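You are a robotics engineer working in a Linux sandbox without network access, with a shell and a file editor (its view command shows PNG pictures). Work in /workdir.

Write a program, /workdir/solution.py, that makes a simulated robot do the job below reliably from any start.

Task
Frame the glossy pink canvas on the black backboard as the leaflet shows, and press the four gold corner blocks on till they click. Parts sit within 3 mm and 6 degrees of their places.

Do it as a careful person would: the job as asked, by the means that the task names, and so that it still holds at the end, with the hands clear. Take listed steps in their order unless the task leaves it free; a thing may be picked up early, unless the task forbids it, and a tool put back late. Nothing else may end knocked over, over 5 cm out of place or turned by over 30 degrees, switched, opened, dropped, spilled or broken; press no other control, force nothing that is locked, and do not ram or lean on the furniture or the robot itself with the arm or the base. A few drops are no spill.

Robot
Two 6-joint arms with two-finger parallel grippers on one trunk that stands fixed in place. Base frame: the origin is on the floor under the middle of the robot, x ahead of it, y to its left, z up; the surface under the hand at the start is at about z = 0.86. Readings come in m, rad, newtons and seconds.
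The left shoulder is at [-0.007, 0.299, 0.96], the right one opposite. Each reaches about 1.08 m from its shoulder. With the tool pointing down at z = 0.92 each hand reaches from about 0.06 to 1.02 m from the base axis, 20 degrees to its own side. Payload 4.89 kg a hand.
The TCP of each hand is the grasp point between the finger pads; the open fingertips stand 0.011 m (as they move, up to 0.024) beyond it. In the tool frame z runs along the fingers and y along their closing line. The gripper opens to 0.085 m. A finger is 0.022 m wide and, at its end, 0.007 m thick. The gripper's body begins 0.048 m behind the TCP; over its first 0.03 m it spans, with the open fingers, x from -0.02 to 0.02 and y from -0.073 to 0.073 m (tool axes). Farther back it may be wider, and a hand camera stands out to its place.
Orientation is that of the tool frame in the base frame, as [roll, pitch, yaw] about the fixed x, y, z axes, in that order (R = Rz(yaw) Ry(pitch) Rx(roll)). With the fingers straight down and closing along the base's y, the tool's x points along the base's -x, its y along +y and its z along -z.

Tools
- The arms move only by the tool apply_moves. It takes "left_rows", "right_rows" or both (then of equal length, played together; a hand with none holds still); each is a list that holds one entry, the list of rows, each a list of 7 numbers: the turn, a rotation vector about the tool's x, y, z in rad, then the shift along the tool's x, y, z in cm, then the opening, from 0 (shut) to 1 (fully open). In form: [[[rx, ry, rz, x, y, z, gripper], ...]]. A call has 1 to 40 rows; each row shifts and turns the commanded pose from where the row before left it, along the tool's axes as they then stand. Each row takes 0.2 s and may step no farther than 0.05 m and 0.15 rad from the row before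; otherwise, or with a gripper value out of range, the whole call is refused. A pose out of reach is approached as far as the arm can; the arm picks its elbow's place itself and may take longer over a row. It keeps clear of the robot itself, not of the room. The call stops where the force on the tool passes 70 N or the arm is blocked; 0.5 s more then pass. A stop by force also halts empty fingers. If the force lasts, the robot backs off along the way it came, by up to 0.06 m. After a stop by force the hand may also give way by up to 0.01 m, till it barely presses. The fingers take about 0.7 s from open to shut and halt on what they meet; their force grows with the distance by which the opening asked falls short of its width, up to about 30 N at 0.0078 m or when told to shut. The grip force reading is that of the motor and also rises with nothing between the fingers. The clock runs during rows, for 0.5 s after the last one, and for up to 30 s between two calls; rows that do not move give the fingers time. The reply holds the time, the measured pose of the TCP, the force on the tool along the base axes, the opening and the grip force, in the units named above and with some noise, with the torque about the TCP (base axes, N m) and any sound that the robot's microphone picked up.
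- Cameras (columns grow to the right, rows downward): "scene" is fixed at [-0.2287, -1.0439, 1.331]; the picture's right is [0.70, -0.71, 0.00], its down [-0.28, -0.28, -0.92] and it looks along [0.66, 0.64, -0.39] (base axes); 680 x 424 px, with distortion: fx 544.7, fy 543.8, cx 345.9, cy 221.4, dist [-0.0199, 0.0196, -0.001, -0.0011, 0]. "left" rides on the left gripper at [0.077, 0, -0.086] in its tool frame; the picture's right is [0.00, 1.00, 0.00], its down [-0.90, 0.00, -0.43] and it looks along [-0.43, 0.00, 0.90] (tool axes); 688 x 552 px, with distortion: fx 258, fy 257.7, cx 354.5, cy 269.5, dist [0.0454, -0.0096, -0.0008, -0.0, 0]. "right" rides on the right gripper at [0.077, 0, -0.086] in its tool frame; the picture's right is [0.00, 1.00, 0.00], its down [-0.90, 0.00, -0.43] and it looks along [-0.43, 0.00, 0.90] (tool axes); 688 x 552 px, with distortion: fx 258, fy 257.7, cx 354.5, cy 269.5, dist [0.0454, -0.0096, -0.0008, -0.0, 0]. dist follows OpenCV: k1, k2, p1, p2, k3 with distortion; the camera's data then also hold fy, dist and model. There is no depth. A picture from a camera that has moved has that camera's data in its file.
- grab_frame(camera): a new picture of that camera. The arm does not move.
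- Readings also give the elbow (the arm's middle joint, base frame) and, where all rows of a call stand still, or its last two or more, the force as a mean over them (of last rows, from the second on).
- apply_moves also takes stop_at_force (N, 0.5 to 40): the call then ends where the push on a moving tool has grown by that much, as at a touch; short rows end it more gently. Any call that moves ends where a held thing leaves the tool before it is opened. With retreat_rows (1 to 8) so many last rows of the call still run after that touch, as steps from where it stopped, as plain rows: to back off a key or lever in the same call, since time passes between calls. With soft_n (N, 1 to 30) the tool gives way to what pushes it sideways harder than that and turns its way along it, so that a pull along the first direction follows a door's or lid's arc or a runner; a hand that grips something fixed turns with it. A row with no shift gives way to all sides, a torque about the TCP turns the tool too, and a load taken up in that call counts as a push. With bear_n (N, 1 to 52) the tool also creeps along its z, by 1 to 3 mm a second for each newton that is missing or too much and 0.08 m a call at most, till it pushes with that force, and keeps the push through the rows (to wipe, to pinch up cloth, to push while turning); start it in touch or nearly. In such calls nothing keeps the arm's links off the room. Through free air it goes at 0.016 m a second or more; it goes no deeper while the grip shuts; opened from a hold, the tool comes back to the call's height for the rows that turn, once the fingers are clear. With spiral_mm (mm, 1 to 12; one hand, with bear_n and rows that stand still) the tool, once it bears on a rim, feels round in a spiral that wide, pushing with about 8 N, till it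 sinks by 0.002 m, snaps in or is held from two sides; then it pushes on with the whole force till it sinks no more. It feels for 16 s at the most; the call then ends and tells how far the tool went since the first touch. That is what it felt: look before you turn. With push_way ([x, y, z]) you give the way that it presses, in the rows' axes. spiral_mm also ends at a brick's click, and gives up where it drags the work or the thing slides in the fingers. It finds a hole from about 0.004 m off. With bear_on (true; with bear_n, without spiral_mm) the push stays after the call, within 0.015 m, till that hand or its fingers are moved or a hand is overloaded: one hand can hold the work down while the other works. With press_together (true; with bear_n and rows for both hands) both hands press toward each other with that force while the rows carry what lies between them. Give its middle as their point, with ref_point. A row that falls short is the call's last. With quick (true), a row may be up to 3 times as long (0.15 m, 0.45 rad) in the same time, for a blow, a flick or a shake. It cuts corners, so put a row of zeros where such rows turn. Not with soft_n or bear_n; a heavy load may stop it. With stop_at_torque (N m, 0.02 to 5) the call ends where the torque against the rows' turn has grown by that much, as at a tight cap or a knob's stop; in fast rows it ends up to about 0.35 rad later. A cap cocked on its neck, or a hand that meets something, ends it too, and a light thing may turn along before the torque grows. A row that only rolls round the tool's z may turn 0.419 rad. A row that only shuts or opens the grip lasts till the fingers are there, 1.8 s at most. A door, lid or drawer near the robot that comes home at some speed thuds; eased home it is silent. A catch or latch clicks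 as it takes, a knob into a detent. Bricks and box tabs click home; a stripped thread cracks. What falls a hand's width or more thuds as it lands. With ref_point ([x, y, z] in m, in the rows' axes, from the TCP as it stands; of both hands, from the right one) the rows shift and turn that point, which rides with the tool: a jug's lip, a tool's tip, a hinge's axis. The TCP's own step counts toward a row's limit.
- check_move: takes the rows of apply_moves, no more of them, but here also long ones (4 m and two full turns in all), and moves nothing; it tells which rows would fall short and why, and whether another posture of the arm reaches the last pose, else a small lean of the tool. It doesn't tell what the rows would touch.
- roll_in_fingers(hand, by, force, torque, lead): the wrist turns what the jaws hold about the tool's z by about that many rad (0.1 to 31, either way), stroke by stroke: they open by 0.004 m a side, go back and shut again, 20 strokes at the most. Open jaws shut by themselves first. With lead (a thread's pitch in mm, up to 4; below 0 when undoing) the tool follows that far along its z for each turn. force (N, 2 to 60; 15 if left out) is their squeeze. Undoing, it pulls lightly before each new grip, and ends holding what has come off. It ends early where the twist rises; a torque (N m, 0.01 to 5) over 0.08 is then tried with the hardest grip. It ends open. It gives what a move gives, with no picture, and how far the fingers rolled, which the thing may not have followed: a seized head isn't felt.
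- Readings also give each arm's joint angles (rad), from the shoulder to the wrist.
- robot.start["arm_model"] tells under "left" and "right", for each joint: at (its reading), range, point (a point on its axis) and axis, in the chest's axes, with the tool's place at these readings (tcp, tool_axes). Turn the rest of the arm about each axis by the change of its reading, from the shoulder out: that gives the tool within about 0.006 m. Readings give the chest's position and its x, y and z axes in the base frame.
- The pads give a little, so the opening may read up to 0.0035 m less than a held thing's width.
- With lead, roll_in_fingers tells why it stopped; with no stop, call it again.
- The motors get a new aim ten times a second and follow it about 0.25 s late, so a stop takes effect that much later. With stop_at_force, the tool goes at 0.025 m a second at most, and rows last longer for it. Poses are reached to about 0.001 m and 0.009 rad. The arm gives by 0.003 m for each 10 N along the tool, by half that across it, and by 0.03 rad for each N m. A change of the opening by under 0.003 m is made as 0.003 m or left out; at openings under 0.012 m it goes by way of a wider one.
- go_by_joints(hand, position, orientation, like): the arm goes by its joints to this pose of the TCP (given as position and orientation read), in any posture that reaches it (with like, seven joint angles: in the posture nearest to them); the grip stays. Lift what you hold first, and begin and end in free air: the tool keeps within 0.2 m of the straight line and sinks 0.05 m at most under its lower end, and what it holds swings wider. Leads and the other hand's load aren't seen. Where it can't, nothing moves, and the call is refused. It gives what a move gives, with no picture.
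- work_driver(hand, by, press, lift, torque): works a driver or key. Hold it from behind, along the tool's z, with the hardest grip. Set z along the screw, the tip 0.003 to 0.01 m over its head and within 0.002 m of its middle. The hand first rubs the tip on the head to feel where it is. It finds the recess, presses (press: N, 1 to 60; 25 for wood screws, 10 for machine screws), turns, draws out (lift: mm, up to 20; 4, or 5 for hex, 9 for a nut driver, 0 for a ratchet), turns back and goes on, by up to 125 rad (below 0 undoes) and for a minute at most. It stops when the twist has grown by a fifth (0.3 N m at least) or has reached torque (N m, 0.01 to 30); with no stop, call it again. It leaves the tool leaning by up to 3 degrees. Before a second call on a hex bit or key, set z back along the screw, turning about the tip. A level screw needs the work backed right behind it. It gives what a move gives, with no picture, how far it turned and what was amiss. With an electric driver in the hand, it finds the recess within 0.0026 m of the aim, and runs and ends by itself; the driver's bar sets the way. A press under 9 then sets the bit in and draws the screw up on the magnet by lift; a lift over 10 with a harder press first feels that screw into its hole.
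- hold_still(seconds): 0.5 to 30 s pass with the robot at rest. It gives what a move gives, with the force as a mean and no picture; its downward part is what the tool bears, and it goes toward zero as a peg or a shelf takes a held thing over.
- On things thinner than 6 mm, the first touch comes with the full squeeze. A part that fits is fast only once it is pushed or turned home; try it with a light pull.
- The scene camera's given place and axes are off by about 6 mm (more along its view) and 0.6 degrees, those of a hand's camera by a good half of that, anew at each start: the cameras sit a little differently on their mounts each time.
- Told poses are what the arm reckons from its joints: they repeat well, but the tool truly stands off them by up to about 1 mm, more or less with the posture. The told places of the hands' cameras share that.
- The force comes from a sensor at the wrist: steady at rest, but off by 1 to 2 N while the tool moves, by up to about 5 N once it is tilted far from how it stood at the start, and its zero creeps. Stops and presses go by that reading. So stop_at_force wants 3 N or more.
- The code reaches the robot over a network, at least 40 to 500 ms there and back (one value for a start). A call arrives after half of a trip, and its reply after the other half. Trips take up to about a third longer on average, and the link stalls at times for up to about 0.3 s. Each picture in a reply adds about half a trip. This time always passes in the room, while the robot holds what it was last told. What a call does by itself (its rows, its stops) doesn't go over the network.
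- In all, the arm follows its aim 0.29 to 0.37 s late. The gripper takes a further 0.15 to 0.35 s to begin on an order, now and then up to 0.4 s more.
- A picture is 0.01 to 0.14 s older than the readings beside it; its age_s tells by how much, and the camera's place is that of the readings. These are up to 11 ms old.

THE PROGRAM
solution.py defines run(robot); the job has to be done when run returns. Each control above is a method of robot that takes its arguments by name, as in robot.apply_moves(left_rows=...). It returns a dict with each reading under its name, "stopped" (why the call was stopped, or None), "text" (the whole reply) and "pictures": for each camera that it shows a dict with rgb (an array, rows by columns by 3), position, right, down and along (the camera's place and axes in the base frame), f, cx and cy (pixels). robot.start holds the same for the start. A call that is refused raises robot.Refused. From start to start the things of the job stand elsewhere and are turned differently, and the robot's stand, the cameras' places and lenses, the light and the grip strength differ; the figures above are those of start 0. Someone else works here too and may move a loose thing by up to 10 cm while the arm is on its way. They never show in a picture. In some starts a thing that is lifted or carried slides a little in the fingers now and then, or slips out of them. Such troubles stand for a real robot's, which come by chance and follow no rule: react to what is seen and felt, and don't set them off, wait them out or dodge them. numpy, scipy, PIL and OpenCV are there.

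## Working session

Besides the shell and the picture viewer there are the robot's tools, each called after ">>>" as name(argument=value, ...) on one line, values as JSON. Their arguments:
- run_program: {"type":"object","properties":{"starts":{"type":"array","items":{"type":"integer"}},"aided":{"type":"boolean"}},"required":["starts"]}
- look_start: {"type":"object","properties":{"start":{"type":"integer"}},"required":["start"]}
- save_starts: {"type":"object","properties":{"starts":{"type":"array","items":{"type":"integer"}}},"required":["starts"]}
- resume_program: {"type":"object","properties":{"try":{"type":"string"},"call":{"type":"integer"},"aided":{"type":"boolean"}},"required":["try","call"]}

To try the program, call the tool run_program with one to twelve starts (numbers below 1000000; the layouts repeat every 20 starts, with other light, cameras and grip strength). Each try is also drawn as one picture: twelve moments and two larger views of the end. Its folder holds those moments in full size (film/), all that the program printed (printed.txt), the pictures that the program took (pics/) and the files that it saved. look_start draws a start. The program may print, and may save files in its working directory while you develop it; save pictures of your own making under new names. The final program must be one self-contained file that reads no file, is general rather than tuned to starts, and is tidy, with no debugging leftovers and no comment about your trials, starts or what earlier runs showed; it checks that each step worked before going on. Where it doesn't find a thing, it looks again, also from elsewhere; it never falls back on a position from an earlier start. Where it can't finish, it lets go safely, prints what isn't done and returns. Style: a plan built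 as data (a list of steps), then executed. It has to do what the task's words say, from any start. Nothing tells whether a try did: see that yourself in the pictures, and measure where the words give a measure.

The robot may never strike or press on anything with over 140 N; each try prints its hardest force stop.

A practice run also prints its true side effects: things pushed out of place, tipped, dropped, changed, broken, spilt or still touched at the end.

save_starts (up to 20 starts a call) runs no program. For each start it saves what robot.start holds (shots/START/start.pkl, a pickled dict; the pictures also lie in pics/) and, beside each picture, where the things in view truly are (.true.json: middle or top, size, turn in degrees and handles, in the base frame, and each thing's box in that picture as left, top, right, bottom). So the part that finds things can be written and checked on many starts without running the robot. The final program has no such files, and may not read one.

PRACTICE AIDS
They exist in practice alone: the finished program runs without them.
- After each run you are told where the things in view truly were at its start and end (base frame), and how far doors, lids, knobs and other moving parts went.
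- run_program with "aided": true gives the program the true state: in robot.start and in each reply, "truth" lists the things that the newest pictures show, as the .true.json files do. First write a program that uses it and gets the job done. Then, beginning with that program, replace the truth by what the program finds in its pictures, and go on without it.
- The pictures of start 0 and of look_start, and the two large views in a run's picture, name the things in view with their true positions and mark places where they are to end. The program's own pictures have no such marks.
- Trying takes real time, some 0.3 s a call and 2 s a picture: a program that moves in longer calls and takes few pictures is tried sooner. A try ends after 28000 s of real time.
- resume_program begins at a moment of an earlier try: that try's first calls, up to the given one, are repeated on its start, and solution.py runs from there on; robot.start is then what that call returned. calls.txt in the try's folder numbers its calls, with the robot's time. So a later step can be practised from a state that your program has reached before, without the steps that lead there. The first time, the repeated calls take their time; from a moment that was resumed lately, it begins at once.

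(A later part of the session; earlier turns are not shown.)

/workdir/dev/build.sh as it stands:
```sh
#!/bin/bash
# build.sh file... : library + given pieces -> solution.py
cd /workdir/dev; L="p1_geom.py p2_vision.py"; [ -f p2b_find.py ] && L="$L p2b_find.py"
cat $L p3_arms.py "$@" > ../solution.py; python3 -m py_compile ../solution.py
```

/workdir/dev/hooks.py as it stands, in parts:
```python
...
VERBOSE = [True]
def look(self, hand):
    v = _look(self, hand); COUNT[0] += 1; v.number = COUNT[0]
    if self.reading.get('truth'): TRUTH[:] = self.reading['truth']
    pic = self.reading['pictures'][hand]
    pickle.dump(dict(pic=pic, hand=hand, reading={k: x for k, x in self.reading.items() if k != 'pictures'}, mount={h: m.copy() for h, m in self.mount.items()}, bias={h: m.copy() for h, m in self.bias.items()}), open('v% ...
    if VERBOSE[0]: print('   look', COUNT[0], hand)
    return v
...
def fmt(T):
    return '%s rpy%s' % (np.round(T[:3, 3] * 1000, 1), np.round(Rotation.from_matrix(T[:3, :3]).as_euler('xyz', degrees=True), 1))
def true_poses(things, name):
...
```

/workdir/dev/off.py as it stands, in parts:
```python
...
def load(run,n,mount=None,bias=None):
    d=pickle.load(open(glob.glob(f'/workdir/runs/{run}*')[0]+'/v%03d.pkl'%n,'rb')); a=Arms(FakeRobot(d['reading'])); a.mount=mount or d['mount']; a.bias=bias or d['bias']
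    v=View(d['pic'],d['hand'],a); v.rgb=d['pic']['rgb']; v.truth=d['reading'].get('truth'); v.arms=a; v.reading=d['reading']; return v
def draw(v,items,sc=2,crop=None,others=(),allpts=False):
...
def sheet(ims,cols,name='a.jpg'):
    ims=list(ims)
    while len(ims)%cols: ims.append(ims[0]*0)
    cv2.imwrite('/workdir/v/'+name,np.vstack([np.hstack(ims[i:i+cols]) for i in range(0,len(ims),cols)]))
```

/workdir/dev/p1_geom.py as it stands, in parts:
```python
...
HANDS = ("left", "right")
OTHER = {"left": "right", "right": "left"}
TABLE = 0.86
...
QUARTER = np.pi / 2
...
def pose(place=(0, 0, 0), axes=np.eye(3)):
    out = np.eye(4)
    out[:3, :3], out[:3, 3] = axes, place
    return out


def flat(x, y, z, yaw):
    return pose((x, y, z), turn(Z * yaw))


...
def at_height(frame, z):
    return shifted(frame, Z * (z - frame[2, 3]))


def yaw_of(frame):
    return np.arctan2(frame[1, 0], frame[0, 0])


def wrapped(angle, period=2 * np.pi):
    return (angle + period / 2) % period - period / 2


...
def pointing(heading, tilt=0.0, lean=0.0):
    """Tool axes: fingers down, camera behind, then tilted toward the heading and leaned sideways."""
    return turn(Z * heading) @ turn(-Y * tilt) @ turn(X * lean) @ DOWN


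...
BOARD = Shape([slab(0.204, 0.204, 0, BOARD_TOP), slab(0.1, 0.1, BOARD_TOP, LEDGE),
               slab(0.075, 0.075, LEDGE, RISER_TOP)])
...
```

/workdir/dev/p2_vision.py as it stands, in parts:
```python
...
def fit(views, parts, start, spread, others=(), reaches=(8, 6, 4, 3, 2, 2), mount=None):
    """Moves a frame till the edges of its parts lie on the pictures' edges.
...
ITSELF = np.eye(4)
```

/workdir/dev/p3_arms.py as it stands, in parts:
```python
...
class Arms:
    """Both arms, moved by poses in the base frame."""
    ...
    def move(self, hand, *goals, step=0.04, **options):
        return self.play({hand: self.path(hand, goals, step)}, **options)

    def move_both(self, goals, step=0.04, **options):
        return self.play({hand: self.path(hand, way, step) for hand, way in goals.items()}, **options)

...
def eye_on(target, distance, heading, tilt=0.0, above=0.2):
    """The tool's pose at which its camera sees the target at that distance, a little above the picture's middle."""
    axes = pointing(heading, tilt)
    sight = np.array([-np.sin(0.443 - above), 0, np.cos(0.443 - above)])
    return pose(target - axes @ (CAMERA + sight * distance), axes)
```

>>> resume_program(try="005_start0", call=54, aided=true)

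```text
start 0: the program ran to its end; ended at 269 s after 135 calls; force stops 0; side effects: none; picture: runs/008_start0/film.png
truly, at the start (base frame, m): frame backboard middle [0.393, -0.162, 0.876], turned -90.0 degrees; glossy pink canvas middle [0.388, 0.034, 0.899], turned -89.0 degrees; frame bar middle [0.406, -0.305, 0.883], turned 0.0 degrees; frame bar middle [0.395, -0.351, 0.883], turned -3.0 degrees; frame bar middle [0.401, -0.39, 0.883], turned 0.0 degrees; frame bar middle [0.443, -0.447, 0.883], turned -12.0 degrees; corner block middle [0.555, 0.118, 0.877], turned -15.0 degrees; corner block middle [0.537, 0.275, 0.873], turned 98.0 degrees; corner block middle [0.342, 0.2, 0.873], turned -116.0 degrees; corner block middle [0.654, -0.038, 0.873], turned -141.0 degrees; stir stick middle [0.598, 0.177, 0.937], turned -35.0 degrees; painting block middle [0.388, 0.034, 0.875], turned -89.0 degrees; corner block holder middle [0.517, 0.09, 0.87], turned -90.0 degrees; stir stick middle [0.604, 0.226, 0.937], turned -157.0 degrees; stir stick middle [0.643, 0.197, 0.937], turned 82.0 degrees; dust pick middle [0.605, 0.03, 0.865], turned 94.0 degrees
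truly, at the end (base frame, m): frame backboard middle [0.392, -0.171, 0.876], turned -90.0 degrees; glossy pink canvas middle [0.392, -0.171, 0.892], turned -89.0 degrees; frame bar middle [0.392, -0.262, 0.892], turned 0.0 degrees; frame bar middle [0.301, -0.171, 0.892], turned 90.0 degrees; frame bar middle [0.391, -0.08, 0.892], turned 0.0 degrees; frame bar middle [0.483, -0.171, 0.892], turned -90.0 degrees; corner block middle [0.555, 0.118, 0.877], turned -15.0 degrees; corner block middle [0.482, -0.079, 0.898], turned 90.0 degrees; corner block middle [0.3, -0.08, 0.898], turned 91.0 degrees; corner block middle [0.654, -0.038, 0.873], turned -141.0 degrees; alcohol spray bottle trigger middle [0.62, 0.341, 1.04], turned to -0.0 degrees (shut 0.0, open 20.0); stir stick middle [0.604, 0.226, 0.937], turned -157.0 degrees; stir stick middle [0.598, 0.177, 0.937], turned -35.0 degrees; alcohol spray bottle middle [0.61, 0.37, 0.972], turned 110.0 degrees; painting block middle [0.388, 0.034, 0.875], turned -89.0 degrees; stir stick middle [0.643, 0.197, 0.937], turned 82.0 degrees
truly, parts that move: brush case lid turns from 0 (shut) to 105 (open) degrees: -0 at the start, -0 to -0 on the way, -0 at the end; alcohol spray bottle trigger turns from 0 (shut) to 20 (open) degrees: -0 at the start, -0 to -0 on the way, -0 at the end
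.0 stop_at_force
   look 38 left
   t238 r [ 381.1  -10.2 1037.3] e[0.  0.1 0.1] F[-0.9, -0.6, 0.3] op 30.0
   t239 l [ 379.4   30.7 1019.4] e[0. 0. 0.] F[0.4, -0.8, -0.4] op 45.2
   t240 l [ 378.7   66.1 1054.4] e[-0.6 -0.  -0.3] F[0.6, -1.3, -0.4] op 45.2
   look 39 right
   look 40 left
taker holds [-1.8 -2.3  2.8] rpy[-1.   1.6 -0.2] 0.8182425620271789
   t244 l [ 381.1  249.5 1101. ] e[ 1.1 -0.5  1. ] F[0.3, -0.8, -0.4] op 45.2
   t247 r [485.  -75.  958.8] e[-0.3  0.6  0.1] F[-0.6, -0.7, 0.9] op 30.0
   look 41 right
41 inhand [-1.4 -0.4  1.4] rpy[-0.2  0.9 -0.2] 0.69 board [ 390.7 -171.   859.4] rpy[-0.3 -0.1 -0.4] 0.93 rel [-6.7  2.6 23.3] rpy[-0.   1.1  0.5]
   t248 r [482.7 -80.7 954.6] e[0.3 0.2 0.1] F[-0.1, 0.0, 0.6] op 30.0
   look 42 right
42 inhand [-1.2 -0.4  1. ] rpy[-0.1  0.6 -0.3] 0.68 board [ 390.4 -170.7  860. ] rpy[-0.   0.  -0.4] 0.89 rel [ 0.3  0.6 18. ] rpy[ 0.1 -0.2 -0.3]
   t251 r [483.3 -81.  938.5] e[ 0.9 -0.1  5. ] F[-0.2, 0.1, 1.6] op 30.0 stop_at_force stopped in row 8 (right hand): the force on the tool changed by as much as was asked; the commanded pose now lies on the row's line, as far along as the tool got
  height 3.0057265430807334
   look 43 right
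43 inhand [-0.6 -0.2  1.1] rpy[ 0.   0.1 -0.4] 0.65 board [ 391.5 -171.3  858.3] rpy[-0.5 -0.3 -0.6] 0.94 rel [ 0.3 -0.1  3.8] rpy[-0.1 -0.3 -0.2]
TRUE corner block [0.482, -0.08, 0.902] 90.0 1
   t252 r [483.2 -81.1 938.5] e[-0.1 -0.1  0. ] F[-0.4, -0.3, 1.1] op 41.6
   t253 r [482.7 -81.4 963.2] e[-0.5 -0.3 -0.3] F[-0.6, -0.4, 0.0] op 41.6
   t255 r [482.8 -81.4 963.3] e[0.1 0.  0.1] F[-0.6, -0.2, 0.1] op 0.0
   look 44 right
TRUE corner block [0.482, -0.079, 0.899] 90.0 0
   t257 r [482.9 -81.6 951.8] e[ 0.5 -0.7  8.3] F[-0.6, -0.5, 1.1] op 0.0 stop_at_force stopped in row 6 (right hand): the force on the tool changed by as much as was asked; the commanded pose now lies on the row's line, as far along as the tool got
   t260 r [483.2 -81.1 951.6] e[ 0.3  0.5 -0.2] F[-1.9, -1.3, 12.0] op 0.0 bear_n
  height 16.105726543080735
   t262 r [483.  -81.5 950.6] e[-0.2 -0.4 -1. ] F[-3.6, -2.7, 19.4] op 0.0 bear_n heard: snap
  height 15.105726543080733
   t265 r [483.4 -81.4 950.5] e[ 0.4  0.1 -0.1] F[-5.4, -4.2, 31.3] op 0.0 bear_n
  height 15.005726543080744
   t266 r [ 482.4  -81.  1007.7] e[ -1.    0.4 -12.8] F[-0.3, -0.4, -0.2] op 0.0
   look 45 right
TRUE corner block [0.482, -0.079, 0.898] 90.0 0
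   t268 r [ 399.9 -300.1 1079.6] e[-0.1 -0.1 -0.4] F[-0.4, 0.0, 0.4] op 0.0
```

```bash
cd /workdir; sed -e 's/the commanded pose.*//' -e 's/stopped in row//' -e 's/: the force on the tool changed.*//' runs/008_start0/printed.txt | cut -c1-260 | grep -v '^   look' | head -75
```

```text
2 inhand [0.5 0.1 0.8] rpy[-0.   0.1  0. ] 0.97 board 0.99 rel [-0.2 -5.  18.2] rpy[-0.2  0.1 -0.1]
3 inhand [ 0.  -0.1  0.7] rpy[0.  0.1 0. ] 0.92 board 0.99 rel [-0.3 -0.  15.8] rpy[0.1 0.4 0.3]
  height 1.3323699788566623
4 inhand [ 0.5  0.6 -1.6] rpy[-0.  -0.4 -0.1] 0.93 board 0.99 rel [ 0.8  0.2 -1. ] rpy[ 0.1 -0.7 -0.2]
TRUE frame bar [0.392, -0.262, 0.892] 0.0 0
7 inhand [ 1.7  0.3 -0.5] rpy[-0.  -0.  -0.2] 0.98 board 0.95 rel [ 2.1  6.5 19.1] rpy[-0.2 -0.1  0.2]
8 inhand [ 1.8  0.3 -0.2] rpy[-0.  -0.  -0.1] 0.98 board 0.95 rel [-0.8 -0.7 13.1] rpy[ 0.1  0.1 -0.3]
  height 12.330314550057508
  rel to goal [ 0.4  0.2 -1.4] rpy[-0.3  0.2 -0.5]  5 (right hand): it sank and bears again, or is held from two sides; 
9 inhand [ 1.9  0.5 -0.1] rpy[-0.   0.1 -0.2] 0.98 board 0.98 rel [-0.7  0.6 -0.2] rpy[0.1 0.1 0.5]
TRUE frame bar [0.3, -0.171, 0.892] 91.0 0
12 inhand [0.1 0.3 0.6] rpy[-0.   0.2 -0.1] 0.97 board 0.91 rel [-0.3  5.5 17.3] rpy[-0.4  0.4 -0.1]
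13 inhand [0.1 0.4 0.5] rpy[-0.   0.1 -0.1] 0.98 board 0.91 rel [-0.3  0.  16.3] rpy[-0.4  0.4 -0.1]
  height 9.96436972889969
  rel to goal [ 0.  -0.4  0.7] rpy[-0.2  0.   0.3]  5 (right hand): it sank and bears again, or is held from two sides; 
14 inhand [0.  0.4 0.8] rpy[-0.   0.2 -0.2] 0.97 board 0.88 rel [-0.2  0.3 -0.5] rpy[-0.2  0.  -0.3]
TRUE frame bar [0.391, -0.08, 0.892] 0.0 0
17 inhand [ 0.2 -0.8 -1.5] rpy[ 0.1 -0.6 -0. ] 0.93 board 0.92 rel [-0.1  5.5 15.4] rpy[ 0.  -1.1 -0. ]
18 inhand [-0.3 -0.9 -0.7] rpy[ 0.1 -0.2 -0. ] 0.94 board 0.92 rel [ 0.7 -0.1 16.2] rpy[ 0.1  0.1 -0.2]
  height -1.0756529555394634
19 inhand [-0.4 -0.7 -0.8] rpy[ 0.  -0.2 -0. ] 0.96 board 0.88 rel [ 0.4  0.1 -0. ] rpy[ 0.   0.2 -0.3]
TRUE frame bar [0.482, -0.171, 0.892] -90.0 0
[ 390.3 -170.5  860. ] rpy[ 0.  0. -0.]
   t162 r [ 398.4 -299.9 1079.7] e[-1.6  0.1 -0.3] F[-0.1, 0.1, -0.1] op 28.0
   t166 l [339.2 194.5 943.7] e[0.  0.3 0.6] F[0.4, 0.0, 1.0] op 40.4
block [329.8 175.3 869.8] rpy[ 3.7 84.9 68.1] 0.7552140104126284
   t167 l [338.9 194.4 910.1] e[-0.4 -0.6 -0.4] F[0.5, -0.4, 0.8] op 40.4
   t169 l [339.2 195.5 892.8] e[-0.1  0.5  0.3] F[0.2, -0.4, 0.7] op 40.4 stop_at_force
   t170 l [339.3 195.5 892.8] e[0.1 0.  0. ] F[0.2, 0.0, 0.3] op 20.0
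   t172 l [338.6 195.1 999.7] e[-0.7 -0.4 -0.3] F[0.6, -0.2, -0.7] op 20.0
inhand [-3.7  1.  -1.1] rpy[ 0.4  1.3 -0.4] 0.8581221772502071
   t178 l [ 380.8   30.  1020.4] e[0.8 0.  0.4] F[0.3, -0.6, -0.4] op 20.0
inhand [ 1.  -0.9  0.4] rpy[-0.1 -0.7 -0.5] 0.8983713035451666 -1.0
   t181 r [ 379.6  -39.  1072.7] e[-1.1 -0.3 -0.1] F[-0.7, -0.6, 0.3] op 48.0
taker sees [ 3.8  1.  -1.4] rpy[-0.9 -1.6 -0.1] 0.8782048384684897
   t184 r [ 383.6  -13.4 1039.9] e[ 0.8 -0.1 -0.1] F[-0.7, -0.8, 0.2] op 48.0 stop_at_force
   t185 r [ 383.7  -13.5 1040.1] e[ 0.1 -0.1  0.2] F[-0.7, -0.2, 0.7] op 30.0
   t187 l [ 381.    30.1 1020. ] e[0. 0. 0.] F[0.3, -0.7, 0.4] op 45.2
   t188 l [ 381.    65.4 1055.3] e[ 0.4 -0.  -0.1] F[0.3, -1.6, 0.0] op 45.2
taker holds [-0.1 -1.9  0.2] rpy[-0.5 -0.2  0.4] 0.8326488316561824
   t192 l [ 380.9  250.  1101.2] e[0.9 0.  1.2] F[0.2, -0.5, 0.1] op 45.2
   t194 r [295.  -76.2 959.9] e[-0.3 -0.8  1.2] F[-0.4, -0.3, 0.4] op 30.0
29 inhand [-0.7 -1.5  0.4] rpy[-0.6 -0.4  0. ] 0.81 board [ 391.2 -172.2  859.5] rpy[-0.  -0.1  0.2] 0.91 rel [-5.8 -6.6 23.4] rpy[-1.  -0.6 -0.1]
   t196 r [301.1 -82.  954.9] e[ 0.5  0.7 -0.7] F[-0.4, 0.3, 0.6] op 30.0
30 inhand [-0.3 -2.3  0.7] rpy[-0.7 -0.1  0.1] 0.89 board [ 390.3 -171.4  860.6] rpy[ 0.1 -0.1  0.2] 0.95 rel [ 0.7  0.8 17.2] rpy[ 0.  0. -0.]
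   t198 r [300.4 -82.1 939. ] e[-0.2  0.6  4.4] F[0.2, 0.0, 0.8] op 30.0 stop_at_force  7 (right hand)
  height 2.426877054006016
31 inhand [-0.1 -1.8  0.7] rpy[-0.6 -0.1  0.1] 0.90 board [ 390.5 -171.4  860.6] rpy[ 0.  -0.   0.2] 0.94 rel [0.3 0.1 1.4] rpy[-0.   0.6 -0. ]
TRUE corner block [0.299, -0.081, 0.9] 90.0 1
   t200 r [300.4 -82.1 939. ] e[0. 0. 0.] F[-0.3, -0.5, 0.5] op 42.0
   t201 r [300.5 -81.9 963.9] e[ 0.1  0.2 -0.1] F[-0.3, -0.2, 0.4] op 42.0
   t202 r [300.4 -81.9 964. ] e[-0.1  0.   0.1] F[-0.4, -0.4, 0.3] op 0.0
TRUE corner block [0.3, -0.08, 0.899] 91.0 0
   t205 r [300.8 -82.5 952. ] e[0.2 0.2 7.4] F[-0.2, -0.7, 1.6] op 0.0 stop_at_force  7 (right hand)
   t207 r [300.9 -82.3 951.7] e[ 0.1  0.2 -0.3] F[-1.3, -1.0, 10.6] op 0.0 bear_n
  height 15.126877054005949
   t210 r [301.  -82.2 950.5] e[ 0.1  0.1 -1.2] F[-1.4, -0.9, 18.3] op 0.0 bear_n heard: snap
  height 13.92687705400597
   t213 r [301.1 -82.1 950.4] e[ 0.1  0.1 -0.1] F[-3.5, -2.8, 31.0] op 0.0 bear_n
  height 13.826877054005982
   t214 r [ 300.4  -82.9 1008.1] e[ -0.7  -0.8 -12.3] F[-0.7, -0.4, 0.2] op 0.0
TRUE corner block [0.3, -0.08, 0.898] 91.0 0
   t216 r [ 399.2 -299.6 1081.5] e[-0.8  0.4  1.5] F[-0.6, -0.2, 0.6] op 0.0
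   t221 l [535.7 282.  943. ] e[-0.4  0.6 -0.1] F[1.0, -0.2, 1.0] op 40.4
block [532.3 303.2 871. ] rpy[  5.3  84.7 -77.3] 0.8502855084752368
   t222 l [535.6 281.6 912.3] e[0.4 0.2 0.5] F[0.3, -0.4, 0.4] op 40.4
   t224 l [535.3 281.1 893.2] e[ 0.1 -0.3 -0.6] F[0.5, -0.2, 1.0] op 40.4 stop_at_force
   t225 l [535.2 281.2 893.1] e[-0.1  0.1 -0.1] F[0.4, 0.1, 1.1] op 20.0
   t227 l [ 534.7  281.1 1000. ] e[-0.5 -0.1  0. ] F[0.4, -0.4, -0.3] op 20.0
inhand [ 3.  -0.4 -1.1] rpy[ 0.3 -1.7 -0.2] 0.8084127693467116
   t230 l [ 379.1   30.4 1019.6] e[-0.9  0.4 -0.4] F[0.6, -1.0, -0.1] op 20.0
inhand [ 4.1  0.2 -0.3] rpy[-0.1 -3.7  0.7] 0.7792465317918177 1.0
   t232 r [ 377.5  -35.  1074.8] e[0.6 0.4 1.4] F[-0.6, -0.6, 0.7] op 48.0
taker sees [-3.3  1.8 -3.7] rpy[-1.   1.9 -1. ] 0.8088521882862288
   t235 r [ 381.1  -10.3 1037.2] e[ 0.3 -0.2 -0.5] F[-0.9, -0.5, 0.2] op 48.0 stop_at_force
```

```bash
cd /workdir; python3 - <<'E'
exec(open('/workdir/dev/off.py').read())
ims=[]
for n in (22,23,24,25,26,27,29,31,33,34,35,36,37,42,44,45):
    v=load('008',n); ims.append(draw(v,[],1.4,(230,180,480,420)))
sheet(ims,4)
E
```

```text
(no output)
```

View /workdir/v/a.jpg

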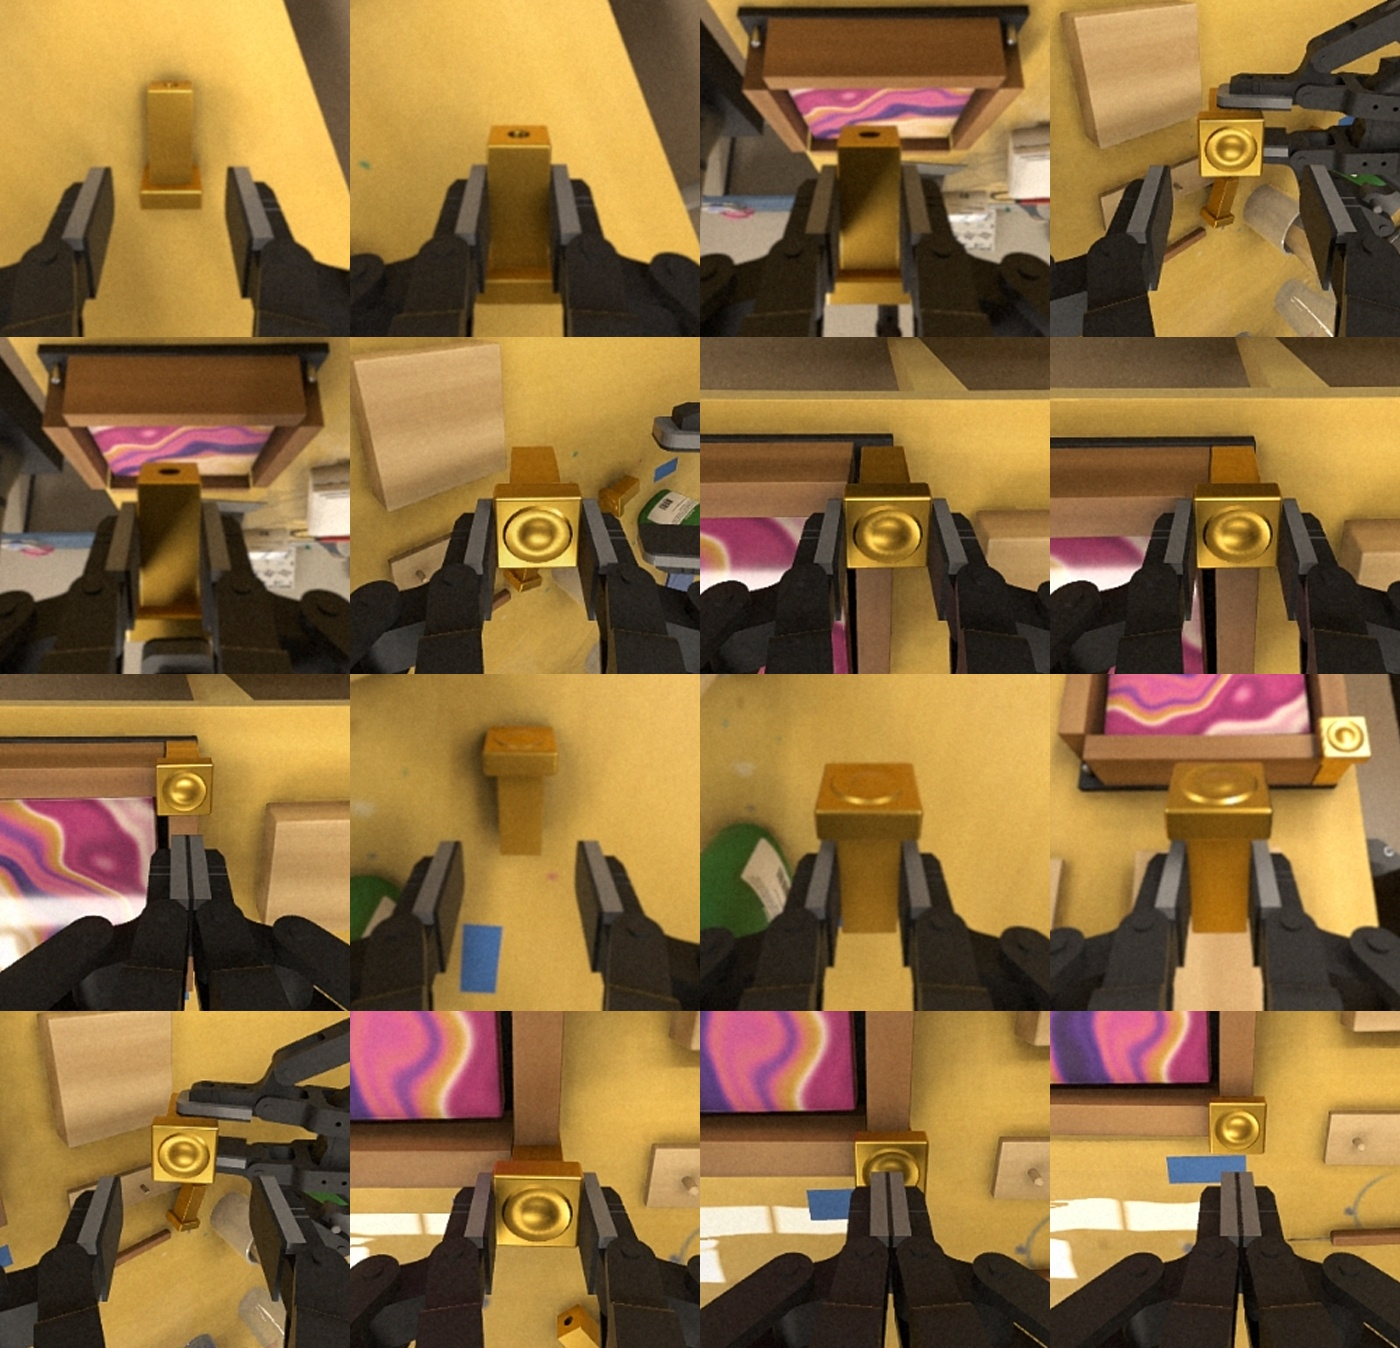

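```bash
cd /workdir/dev; cat > e8.py <<'E'
def square(T): return T @ flat(0, 0, 0, wrapped(yaw_of(T), QUARTER) - yaw_of(T))
def run(robot):
    a = Arms(robot); VERBOSE[0]=False
    board = square(true_poses(robot.start['truth'], 'frame backboard')[0])
    st=[(x,y) for y,xs in ((0,(.46,.61,.76)),(1,(.76,.61,.46))) for x in xs]
    for x,k in st:
        a.move_both({'left':[pose((x,(.12,.38)[k],1.18),pointing(0,-.1))],'right':[pose((x,(-.40,-.14)[k],1.18),pointing(0,-.1))]})
        for h in HANDS: a.look(h)
    out={}
    for hand in HANDS:
        side = 1 if hand == 'left' else -1
        a.move(OTHER[hand], pose((0.38, board[1, 3] - side * 0.3, 1.18), pointing(0)))
        views = []
        a.move(hand, pose((*board[:2, 3], 1.14), pointing(0)))
        for heading, tilt, dist in ((side * 1.5, -0.15, 0.21), (0, 0.3, 0.24), (-side * 1.5, -0.15, 0.21)):
            a.move(hand, eye_on(board[:3, 3] + Z * 0.02, dist, heading, tilt)); views.append(a.look(hand))
        T, share = fit(views, [(BOARD, ITSELF)], board, (.005, .005, .003, .002, .002, .03), reaches=(14, 10, 7, 5, 3, 2, 2), mount=a.mount[hand])
        print(hand, fmt(T), round(share,2)); out[hand] = T
        a.move(hand, at_height(a.pose(hand), 1.14))
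    mean = (out['left'][:3, 3] + out['right'][:3, 3]) / 2; mean[2] = TABLE
    for h in HANDS: a.bias[h][:] = mean - out[h][:3, 3]
    a.look('right')
E
sed -i 's/SHAFT, SHAFT_LENGTH, CAP, BLOCK_HEIGHT = .*/SHAFT, SHAFT_LENGTH, CAP, BLOCK_HEIGHT = 0.02, 0.046, 0.03, 0.054/' p1_geom.py; ./build.sh hooks.py e8.py
```

```text
(no output)
```

>>> run_program(starts=[6,8,13,3,11,17], aided=true)

```text
start 6: the program ran to its end; ended at 56 s after 37 calls; force stops 0; side effects: none; picture: runs/009_start6/film.png
truly, at the start (base frame, m): frame backboard middle [0.5, -0.146, 0.876], turned -176.0 degrees; glossy pink canvas middle [0.463, 0.065, 0.899], turned -99.0 degrees; frame bar middle [0.52, -0.301, 0.883], turned 1.0 degrees; frame bar middle [0.494, -0.347, 0.883], turned 2.0 degrees; frame bar middle [0.49, -0.394, 0.883], turned 1.0 degrees; frame bar middle [0.565, -0.443, 0.883], turned 177.0 degrees; corner block middle [0.733, 0.118, 0.873], turned -3.0 degrees; corner block middle [0.458, 0.225, 0.873], turned 23.0 degrees; corner block middle [0.75, -0.002, 0.877], turned -123.0 degrees; corner block middle [0.695, -0.12, 0.873], turned -74.0 degrees; painting block middle [0.463, 0.065, 0.875], turned -99.0 degrees; brush case lid middle [0.786, -0.497, 0.898], turned to -0.0 degrees (shut 0.0, open 105.0); brush case middle [0.792, -0.496, 0.874], turned 109.0 degrees; corner block holder middle [0.617, 0.09, 0.87], turned -90.0 degrees; framing leaflet middle [0.527, -0.717, 0.993], turned -103.0 degrees; stir stick middle [0.698, 0.177, 0.937], turned -35.0 degrees
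truly, at the end (base frame, m): frame backboard middle [0.5, -0.146, 0.876], turned -176.0 degrees; glossy pink canvas middle [0.463, 0.065, 0.899], turned -99.0 degrees; frame bar middle [0.52, -0.301, 0.883], turned 1.0 degrees; frame bar middle [0.494, -0.347, 0.883], turned 2.0 degrees; frame bar middle [0.49, -0.394, 0.883], turned 1.0 degrees; frame bar middle [0.565, -0.443, 0.883], turned 177.0 degrees; corner block middle [0.733, 0.118, 0.873], turned -3.0 degrees; corner block middle [0.458, 0.225, 0.873], turned 23.0 degrees; corner block middle [0.75, -0.002, 0.877], turned -123.0 degrees; corner block middle [0.695, -0.12, 0.873], turned -74.0 degrees; painting block middle [0.463, 0.065, 0.875], turned -99.0 degrees; corner block holder middle [0.617, 0.09, 0.87], turned -90.0 degrees; stir stick middle [0.698, 0.177, 0.937], turned -35.0 degrees; dust pick middle [0.755, 0.032, 0.865], turned 67.0 degrees; stir stick middle [0.704, 0.226, 0.937], turned -157.0 degrees; alcohol spray bottle trigger middle [0.72, 0.341, 1.04], turned to -0.0 degrees (shut 0.0, open 20.0)
truly, parts that move: brush case lid turns from 0 (shut) to 105 (open) degrees: -0 at the start, -0 to -0 on the way, -0 at the end; alcohol spray bottle trigger turns from 0 (shut) to 20 (open) degrees: -0 at the start, -0 to -0 on the way, -0 at the end; heat gun switch slides from 0 (shut) to 12 (open) mm: 0 at the start, 0 to 0 on the way, 0 at the end
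left [ 500.7 -145.1  859.8] rpy[-0.1 -0.1  3.9] 0.95
right [ 499.5 -146.2  859.5] rpy[0.  0.1 3.9] 0.95

start 8: the program ran to its end; ended at 57 s after 37 calls; force stops 0; side effects: none; picture: runs/009_start8/film.png
truly, at the start (base frame, m): frame backboard middle [0.407, 0.014, 0.876], turned 1.0 degrees; glossy pink canvas middle [0.377, 0.23, 0.899], turned -94.0 degrees; frame bar middle [0.601, -0.016, 0.883], turned -90.0 degrees; frame bar middle [0.428, -0.206, 0.883], turned 12.0 degrees; frame bar middle [0.397, -0.145, 0.883], turned 178.0 degrees; frame bar middle [0.396, -0.279, 0.883], turned 12.0 degrees; corner block middle [0.618, 0.172, 0.879], turned -144.0 degrees; corner block middle [0.53, 0.396, 0.873], turned -47.0 degrees; corner block middle [0.631, 0.238, 0.879], turned -158.0 degrees; corner block middle [0.515, 0.342, 0.878], turned 102.0 degrees; stir stick middle [0.598, 0.327, 0.937], turned -35.0 degrees; alcohol spray bottle trigger middle [0.62, 0.491, 1.04], turned to -0.0 degrees (shut 0.0, open 20.0); stir stick middle [0.604, 0.376, 0.937], turned -157.0 degrees; stir stick middle [0.643, 0.347, 0.937], turned 82.0 degrees; corner block holder middle [0.517, 0.24, 0.87], turned -90.0 degrees; stick pot middle [0.615, 0.35, 0.895], turned 90.0 degrees
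truly, at the end (base frame, m): frame backboard middle [0.407, 0.014, 0.876], turned 1.0 degrees; glossy pink canvas middle [0.377, 0.23, 0.899], turned -94.0 degrees; frame bar middle [0.601, -0.016, 0.883], turned -90.0 degrees; frame bar middle [0.428, -0.206, 0.883], turned 12.0 degrees; frame bar middle [0.397, -0.145, 0.883], turned 178.0 degrees; frame bar middle [0.396, -0.279, 0.883], turned 12.0 degrees; corner block middle [0.618, 0.172, 0.879], turned -144.0 degrees; corner block middle [0.53, 0.396, 0.873], turned -47.0 degrees; corner block middle [0.631, 0.238, 0.879], turned -158.0 degrees; corner block middle [0.515, 0.342, 0.878], turned 102.0 degrees; painting block middle [0.377, 0.23, 0.875], turned -94.0 degrees; stir stick middle [0.598, 0.327, 0.937], turned -35.0 degrees; alcohol spray bottle trigger middle [0.62, 0.491, 1.04], turned to -0.0 degrees (shut 0.0, open 20.0); stir stick middle [0.604, 0.376, 0.937], turned -157.0 degrees; corner block holder middle [0.517, 0.24, 0.87], turned -90.0 degrees; stir stick middle [0.643, 0.347, 0.937], turned 82.0 degrees
truly, parts that move: alcohol spray bottle trigger turns from 0 (shut) to 20 (open) degrees: -0 at the start, -0 to -0 on the way, -0 at the end; brush case lid turns from 0 (shut) to 105 (open) degrees: -0 at the start, -0 to -0 on the way, -0 at the end
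left [409.1  14.1 859.2] rpy[-0.  -0.2  1. ] 0.96
right [407.7  12.7 859.1] rpy[-0.  -0.1  0.9] 0.96

start 13: the program ran to its end; ended at 53 s after 37 calls; force stops 0; side effects: none; picture: runs/009_start13/film.png
truly, at the start (base frame, m): frame backboard middle [0.521, -0.111, 0.876], turned 179.0 degrees; glossy pink canvas middle [0.349, 0.121, 0.899], turned -82.0 degrees; frame bar middle [0.405, -0.245, 0.883], turned 0.0 degrees; frame bar middle [0.54, -0.331, 0.883], turned -85.0 degrees; frame bar middle [0.415, -0.363, 0.883], turned 55.0 degrees; frame bar middle [0.302, -0.111, 0.883], turned 85.0 degrees; corner block middle [0.423, 0.238, 0.873], turned -97.0 degrees; corner block middle [0.491, 0.179, 0.881], turned -12.0 degrees; corner block middle [0.584, 0.099, 0.873], turned 92.0 degrees; corner block middle [0.349, -0.096, 0.873], turned -174.0 degrees; stir stick middle [0.598, 0.227, 0.937], turned -35.0 degrees; stir stick middle [0.604, 0.276, 0.937], turned -157.0 degrees; stir stick middle [0.643, 0.247, 0.937], turned 82.0 degrees; alcohol spray bottle trigger middle [0.62, 0.391, 1.04], turned to -0.0 degrees (shut 0.0, open 20.0); stick pot middle [0.615, 0.25, 0.895], turned 90.0 degrees; dust pick middle [0.602, 0.12, 0.865], turned 99.0 degrees
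truly, at the end (base frame, m): frame backboard middle [0.521, -0.111, 0.876], turned 179.0 degrees; glossy pink canvas middle [0.349, 0.121, 0.899], turned -82.0 degrees; frame bar middle [0.405, -0.245, 0.883], turned 0.0 degrees; frame bar middle [0.54, -0.331, 0.883], turned -85.0 degrees; frame bar middle [0.415, -0.363, 0.883], turned 55.0 degrees; frame bar middle [0.302, -0.111, 0.883], turned 85.0 degrees; corner block middle [0.423, 0.238, 0.873], turned -97.0 degrees; corner block middle [0.491, 0.179, 0.881], turned -12.0 degrees; corner block middle [0.584, 0.099, 0.873], turned 92.0 degrees; corner block middle [0.349, -0.096, 0.873], turned -174.0 degrees; painting block middle [0.349, 0.121, 0.875], turned -82.0 degrees; stir stick middle [0.598, 0.227, 0.937], turned -35.0 degrees; corner block holder middle [0.488, 0.114, 0.87], turned -91.0 degrees; stir stick middle [0.604, 0.276, 0.937], turned -157.0 degrees; alcohol spray bottle trigger middle [0.62, 0.391, 1.04], turned to -0.0 degrees (shut 0.0, open 20.0); dust pick middle [0.602, 0.12, 0.865], turned 99.0 degrees
truly, parts that move: alcohol spray bottle trigger turns from 0 (shut) to 20 (open) degrees: -0 at the start, -0 to -0 on the way, -0 at the end; brush case lid turns from 0 (shut) to 105 (open) degrees: -0 at the start, -0 to -0 on the way, -0 at the end
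left [ 521.  -110.   860.1] rpy[-0.  -0.1 -0.8] 0.96
right [ 521.4 -110.8  859.3] rpy[ 0.   0.  -1.2] 0.94

start 3: the program ran to its end; ended at 55 s after 37 calls; force stops 0; side effects: none; picture: runs/009_start3/film.png
truly, at the start (base frame, m): frame backboard middle [0.459, -0.148, 0.876], turned -87.0 degrees; glossy pink canvas middle [0.426, 0.057, 0.899], turned -88.0 degrees; frame bar middle [0.477, -0.294, 0.883], turned -5.0 degrees; frame bar middle [0.465, -0.343, 0.883], turned 2.0 degrees; frame bar middle [0.468, -0.389, 0.883], turned 6.0 degrees; frame bar middle [0.484, -0.446, 0.883], turned 4.0 degrees; corner block middle [0.62, -0.01, 0.873], turned 42.0 degrees; corner block middle [0.452, 0.167, 0.873], turned -29.0 degrees; corner block middle [0.594, -0.09, 0.873], turned 164.0 degrees; corner block middle [0.622, -0.223, 0.873], turned 89.0 degrees; painting block middle [0.426, 0.057, 0.875], turned -88.0 degrees; framing leaflet middle [0.478, -0.732, 0.993], turned -104.0 degrees; brush case lid middle [0.736, -0.497, 0.898], turned to -0.0 degrees (shut 0.0, open 105.0); corner block holder middle [0.567, 0.09, 0.87], turned -90.0 degrees; brush case middle [0.742, -0.496, 0.874], turned 109.0 degrees; stir stick middle [0.648, 0.177, 0.937], turned -35.0 degrees
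truly, at the end (base frame, m): frame backboard middle [0.459, -0.148, 0.876], turned -87.0 degrees; glossy pink canvas middle [0.426, 0.057, 0.899], turned -88.0 degrees; frame bar middle [0.477, -0.294, 0.883], turned -5.0 degrees; frame bar middle [0.465, -0.343, 0.883], turned 2.0 degrees; frame bar middle [0.468, -0.389, 0.883], turned 6.0 degrees; frame bar middle [0.484, -0.446, 0.883], turned 4.0 degrees; corner block middle [0.62, -0.01, 0.873], turned 42.0 degrees; corner block middle [0.452, 0.167, 0.873], turned -29.0 degrees; corner block middle [0.594, -0.09, 0.873], turned 164.0 degrees; corner block middle [0.622, -0.223, 0.873], turned 89.0 degrees; painting block middle [0.426, 0.057, 0.875], turned -88.0 degrees; corner block holder middle [0.567, 0.09, 0.87], turned -90.0 degrees; stir stick middle [0.648, 0.177, 0.937], turned -35.0 degrees; dust pick middle [0.655, 0.03, 0.865], turned 94.0 degrees; stir stick middle [0.654, 0.226, 0.937], turned -157.0 degrees; stir stick middle [0.693, 0.197, 0.937], turned 82.0 degrees
truly, parts that move: brush case lid turns from 0 (shut) to 105 (open) degrees: -0 at the start, -0 to -0 on the way, -0 at the end; alcohol spray bottle trigger turns from 0 (shut) to 20 (open) degrees: -0 at the start, -0 to -0 on the way, -0 at the end; heat gun switch slides from 0 (shut) to 12 (open) mm: 0 at the start, 0 to 0 on the way, 0 at the end
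left [ 459.4 -147.2  858.1] rpy[0. 0. 3.] 0.96
right [ 460.3 -147.6  859.5] rpy[ 0.1 -0.1  2.9] 0.96

start 11: the program ran to its end; ended at 53 s after 37 calls; force stops 0; side effects: none; picture: runs/009_start11/film.png
truly, at the start (base frame, m): frame backboard middle [0.554, -0.065, 0.876], turned -91.0 degrees; glossy pink canvas middle [0.545, 0.146, 0.899], turned -80.0 degrees; frame bar middle [0.59, -0.203, 0.883], turned -4.0 degrees; frame bar middle [0.518, -0.245, 0.883], turned 179.0 degrees; frame bar middle [0.53, -0.296, 0.883], turned -3.0 degrees; frame bar middle [0.586, -0.368, 0.883], turned -2.0 degrees; corner block middle [0.596, 0.401, 0.873], turned 153.0 degrees; corner block middle [0.759, 0.02, 0.873], turned 60.0 degrees; corner block middle [0.466, 0.33, 0.873], turned -179.0 degrees; corner block middle [0.715, 0.096, 0.873], turned 144.0 degrees; painting block middle [0.545, 0.146, 0.875], turned -80.0 degrees; corner block holder middle [0.666, 0.19, 0.87], turned -91.0 degrees; stir stick middle [0.748, 0.277, 0.937], turned -35.0 degrees; stir stick middle [0.754, 0.326, 0.937], turned -157.0 degrees; stir stick middle [0.793, 0.297, 0.937], turned 82.0 degrees; dust pick middle [0.755, 0.13, 0.865], turned 94.0 degrees
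truly, at the end (base frame, m): frame backboard middle [0.554, -0.065, 0.876], turned -91.0 degrees; glossy pink canvas middle [0.545, 0.146, 0.899], turned -80.0 degrees; frame bar middle [0.59, -0.203, 0.883], turned -4.0 degrees; frame bar middle [0.518, -0.245, 0.883], turned 179.0 degrees; frame bar middle [0.53, -0.296, 0.883], turned -3.0 degrees; frame bar middle [0.586, -0.368, 0.883], turned -2.0 degrees; corner block middle [0.596, 0.401, 0.873], turned 153.0 degrees; corner block middle [0.759, 0.02, 0.873], turned 60.0 degrees; corner block middle [0.466, 0.33, 0.873], turned -179.0 degrees; corner block middle [0.715, 0.096, 0.873], turned 144.0 degrees; painting block middle [0.545, 0.146, 0.875], turned -80.0 degrees; corner block holder middle [0.666, 0.19, 0.87], turned -91.0 degrees; dust pick middle [0.755, 0.13, 0.865], turned 94.0 degrees; stir stick middle [0.748, 0.277, 0.937], turned -35.0 degrees; stir stick middle [0.793, 0.297, 0.937], turned 82.0 degrees; stir stick middle [0.754, 0.326, 0.937], turned -157.0 degrees
truly, parts that move: brush case lid turns from 0 (shut) to 105 (open) degrees: -0 at the start, -0 to -0 on the way, -0 at the end; alcohol spray bottle trigger turns from 0 (shut) to 20 (open) degrees: -0 at the start, -0 to -0 on the way, -0 at the end
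left [553.9 -66.2 860.2] rpy[ 0.  -0.1 -1.6] 0.96
right [553.5 -65.  858.7] rpy[ 0.  -0.1 -1.2] 0.95

start 17: the program ran to its end; ended at 48 s after 37 calls; force stops 0; side effects: none; picture: runs/009_start17/film.png
truly, at the start (base frame, m): frame backboard middle [0.43, -0.011, 0.876], turned -5.0 degrees; glossy pink canvas middle [0.345, 0.217, 0.899], turned -91.0 degrees; frame bar middle [0.405, -0.145, 0.883], turned 0.0 degrees; frame bar middle [0.393, -0.195, 0.883], turned -6.0 degrees; frame bar middle [0.415, -0.245, 0.883], turned 0.0 degrees; frame bar middle [0.394, -0.296, 0.883], turned -8.0 degrees; corner block middle [0.671, 0.12, 0.873], turned -83.0 degrees; corner block middle [0.396, 0.361, 0.873], turned -163.0 degrees; corner block middle [0.412, 0.434, 0.873], turned 166.0 degrees; corner block middle [0.484, 0.318, 0.877], turned 176.0 degrees; stir stick middle [0.598, 0.327, 0.937], turned -35.0 degrees; stir stick middle [0.643, 0.347, 0.937], turned 82.0 degrees; stir stick middle [0.604, 0.376, 0.937], turned -157.0 degrees; alcohol spray bottle trigger middle [0.62, 0.491, 1.04], turned to -0.0 degrees (shut 0.0, open 20.0); stick pot middle [0.615, 0.35, 0.895], turned 90.0 degrees; dust pick middle [0.605, 0.18, 0.865], turned 94.0 degrees
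truly, at the end (base frame, m): frame backboard middle [0.43, -0.011, 0.876], turned -5.0 degrees; glossy pink canvas middle [0.345, 0.217, 0.899], turned -91.0 degrees; frame bar middle [0.405, -0.145, 0.883], turned 0.0 degrees; frame bar middle [0.393, -0.195, 0.883], turned -6.0 degrees; frame bar middle [0.415, -0.245, 0.883], turned 0.0 degrees; frame bar middle [0.394, -0.296, 0.883], turned -8.0 degrees; corner block middle [0.671, 0.12, 0.873], turned -83.0 degrees; corner block middle [0.396, 0.361, 0.873], turned -163.0 degrees; corner block middle [0.412, 0.434, 0.873], turned 166.0 degrees; corner block middle [0.484, 0.318, 0.877], turned 176.0 degrees; stir stick middle [0.598, 0.327, 0.937], turned -35.0 degrees; stir stick middle [0.604, 0.376, 0.937], turned -157.0 degrees; corner block holder middle [0.509, 0.222, 0.87], turned -94.0 degrees; stir stick middle [0.643, 0.347, 0.937], turned 82.0 degrees; dust pick middle [0.605, 0.18, 0.865], turned 94.0 degrees; stick pot middle [0.615, 0.35, 0.895], turned 90.0 degrees
truly, parts that move: alcohol spray bottle trigger turns from 0 (shut) to 20 (open) degrees: -0 at the start, -0 to -0 on the way, -0 at the end; brush case lid turns from 0 (shut) to 105 (open) degrees: -0 at the start, -0 to -0 on the way, -0 at the end
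left [430.  -11.3 859. ] rpy[-0.  -0.1 -4.7] 0.97
right [430.3 -10.7 859.6] rpy[ 0.  -0.  -4.7] 0.96
```

```bash
cd /workdir; ls runs; python3 - <<'E'
exec(open('/workdir/dev/off.py').read())
r=[d for d in sorted(os.listdir('runs')) if d.endswith('start6')][0]
sheet([cv2.resize(load(r,n).rgb[:,:,::-1],None,fx=.55,fy=.55,interpolation=cv2.INTER_AREA) for n in (2,12,1,11,4,10,3,9,6,8,5,7)],4)
E
```

```text
002_start0
003_start0
004_start0
005_start0
006_start0
007_start0
008_start0
009_start11
009_start13
009_start17
009_start3
009_start6
009_start8
```

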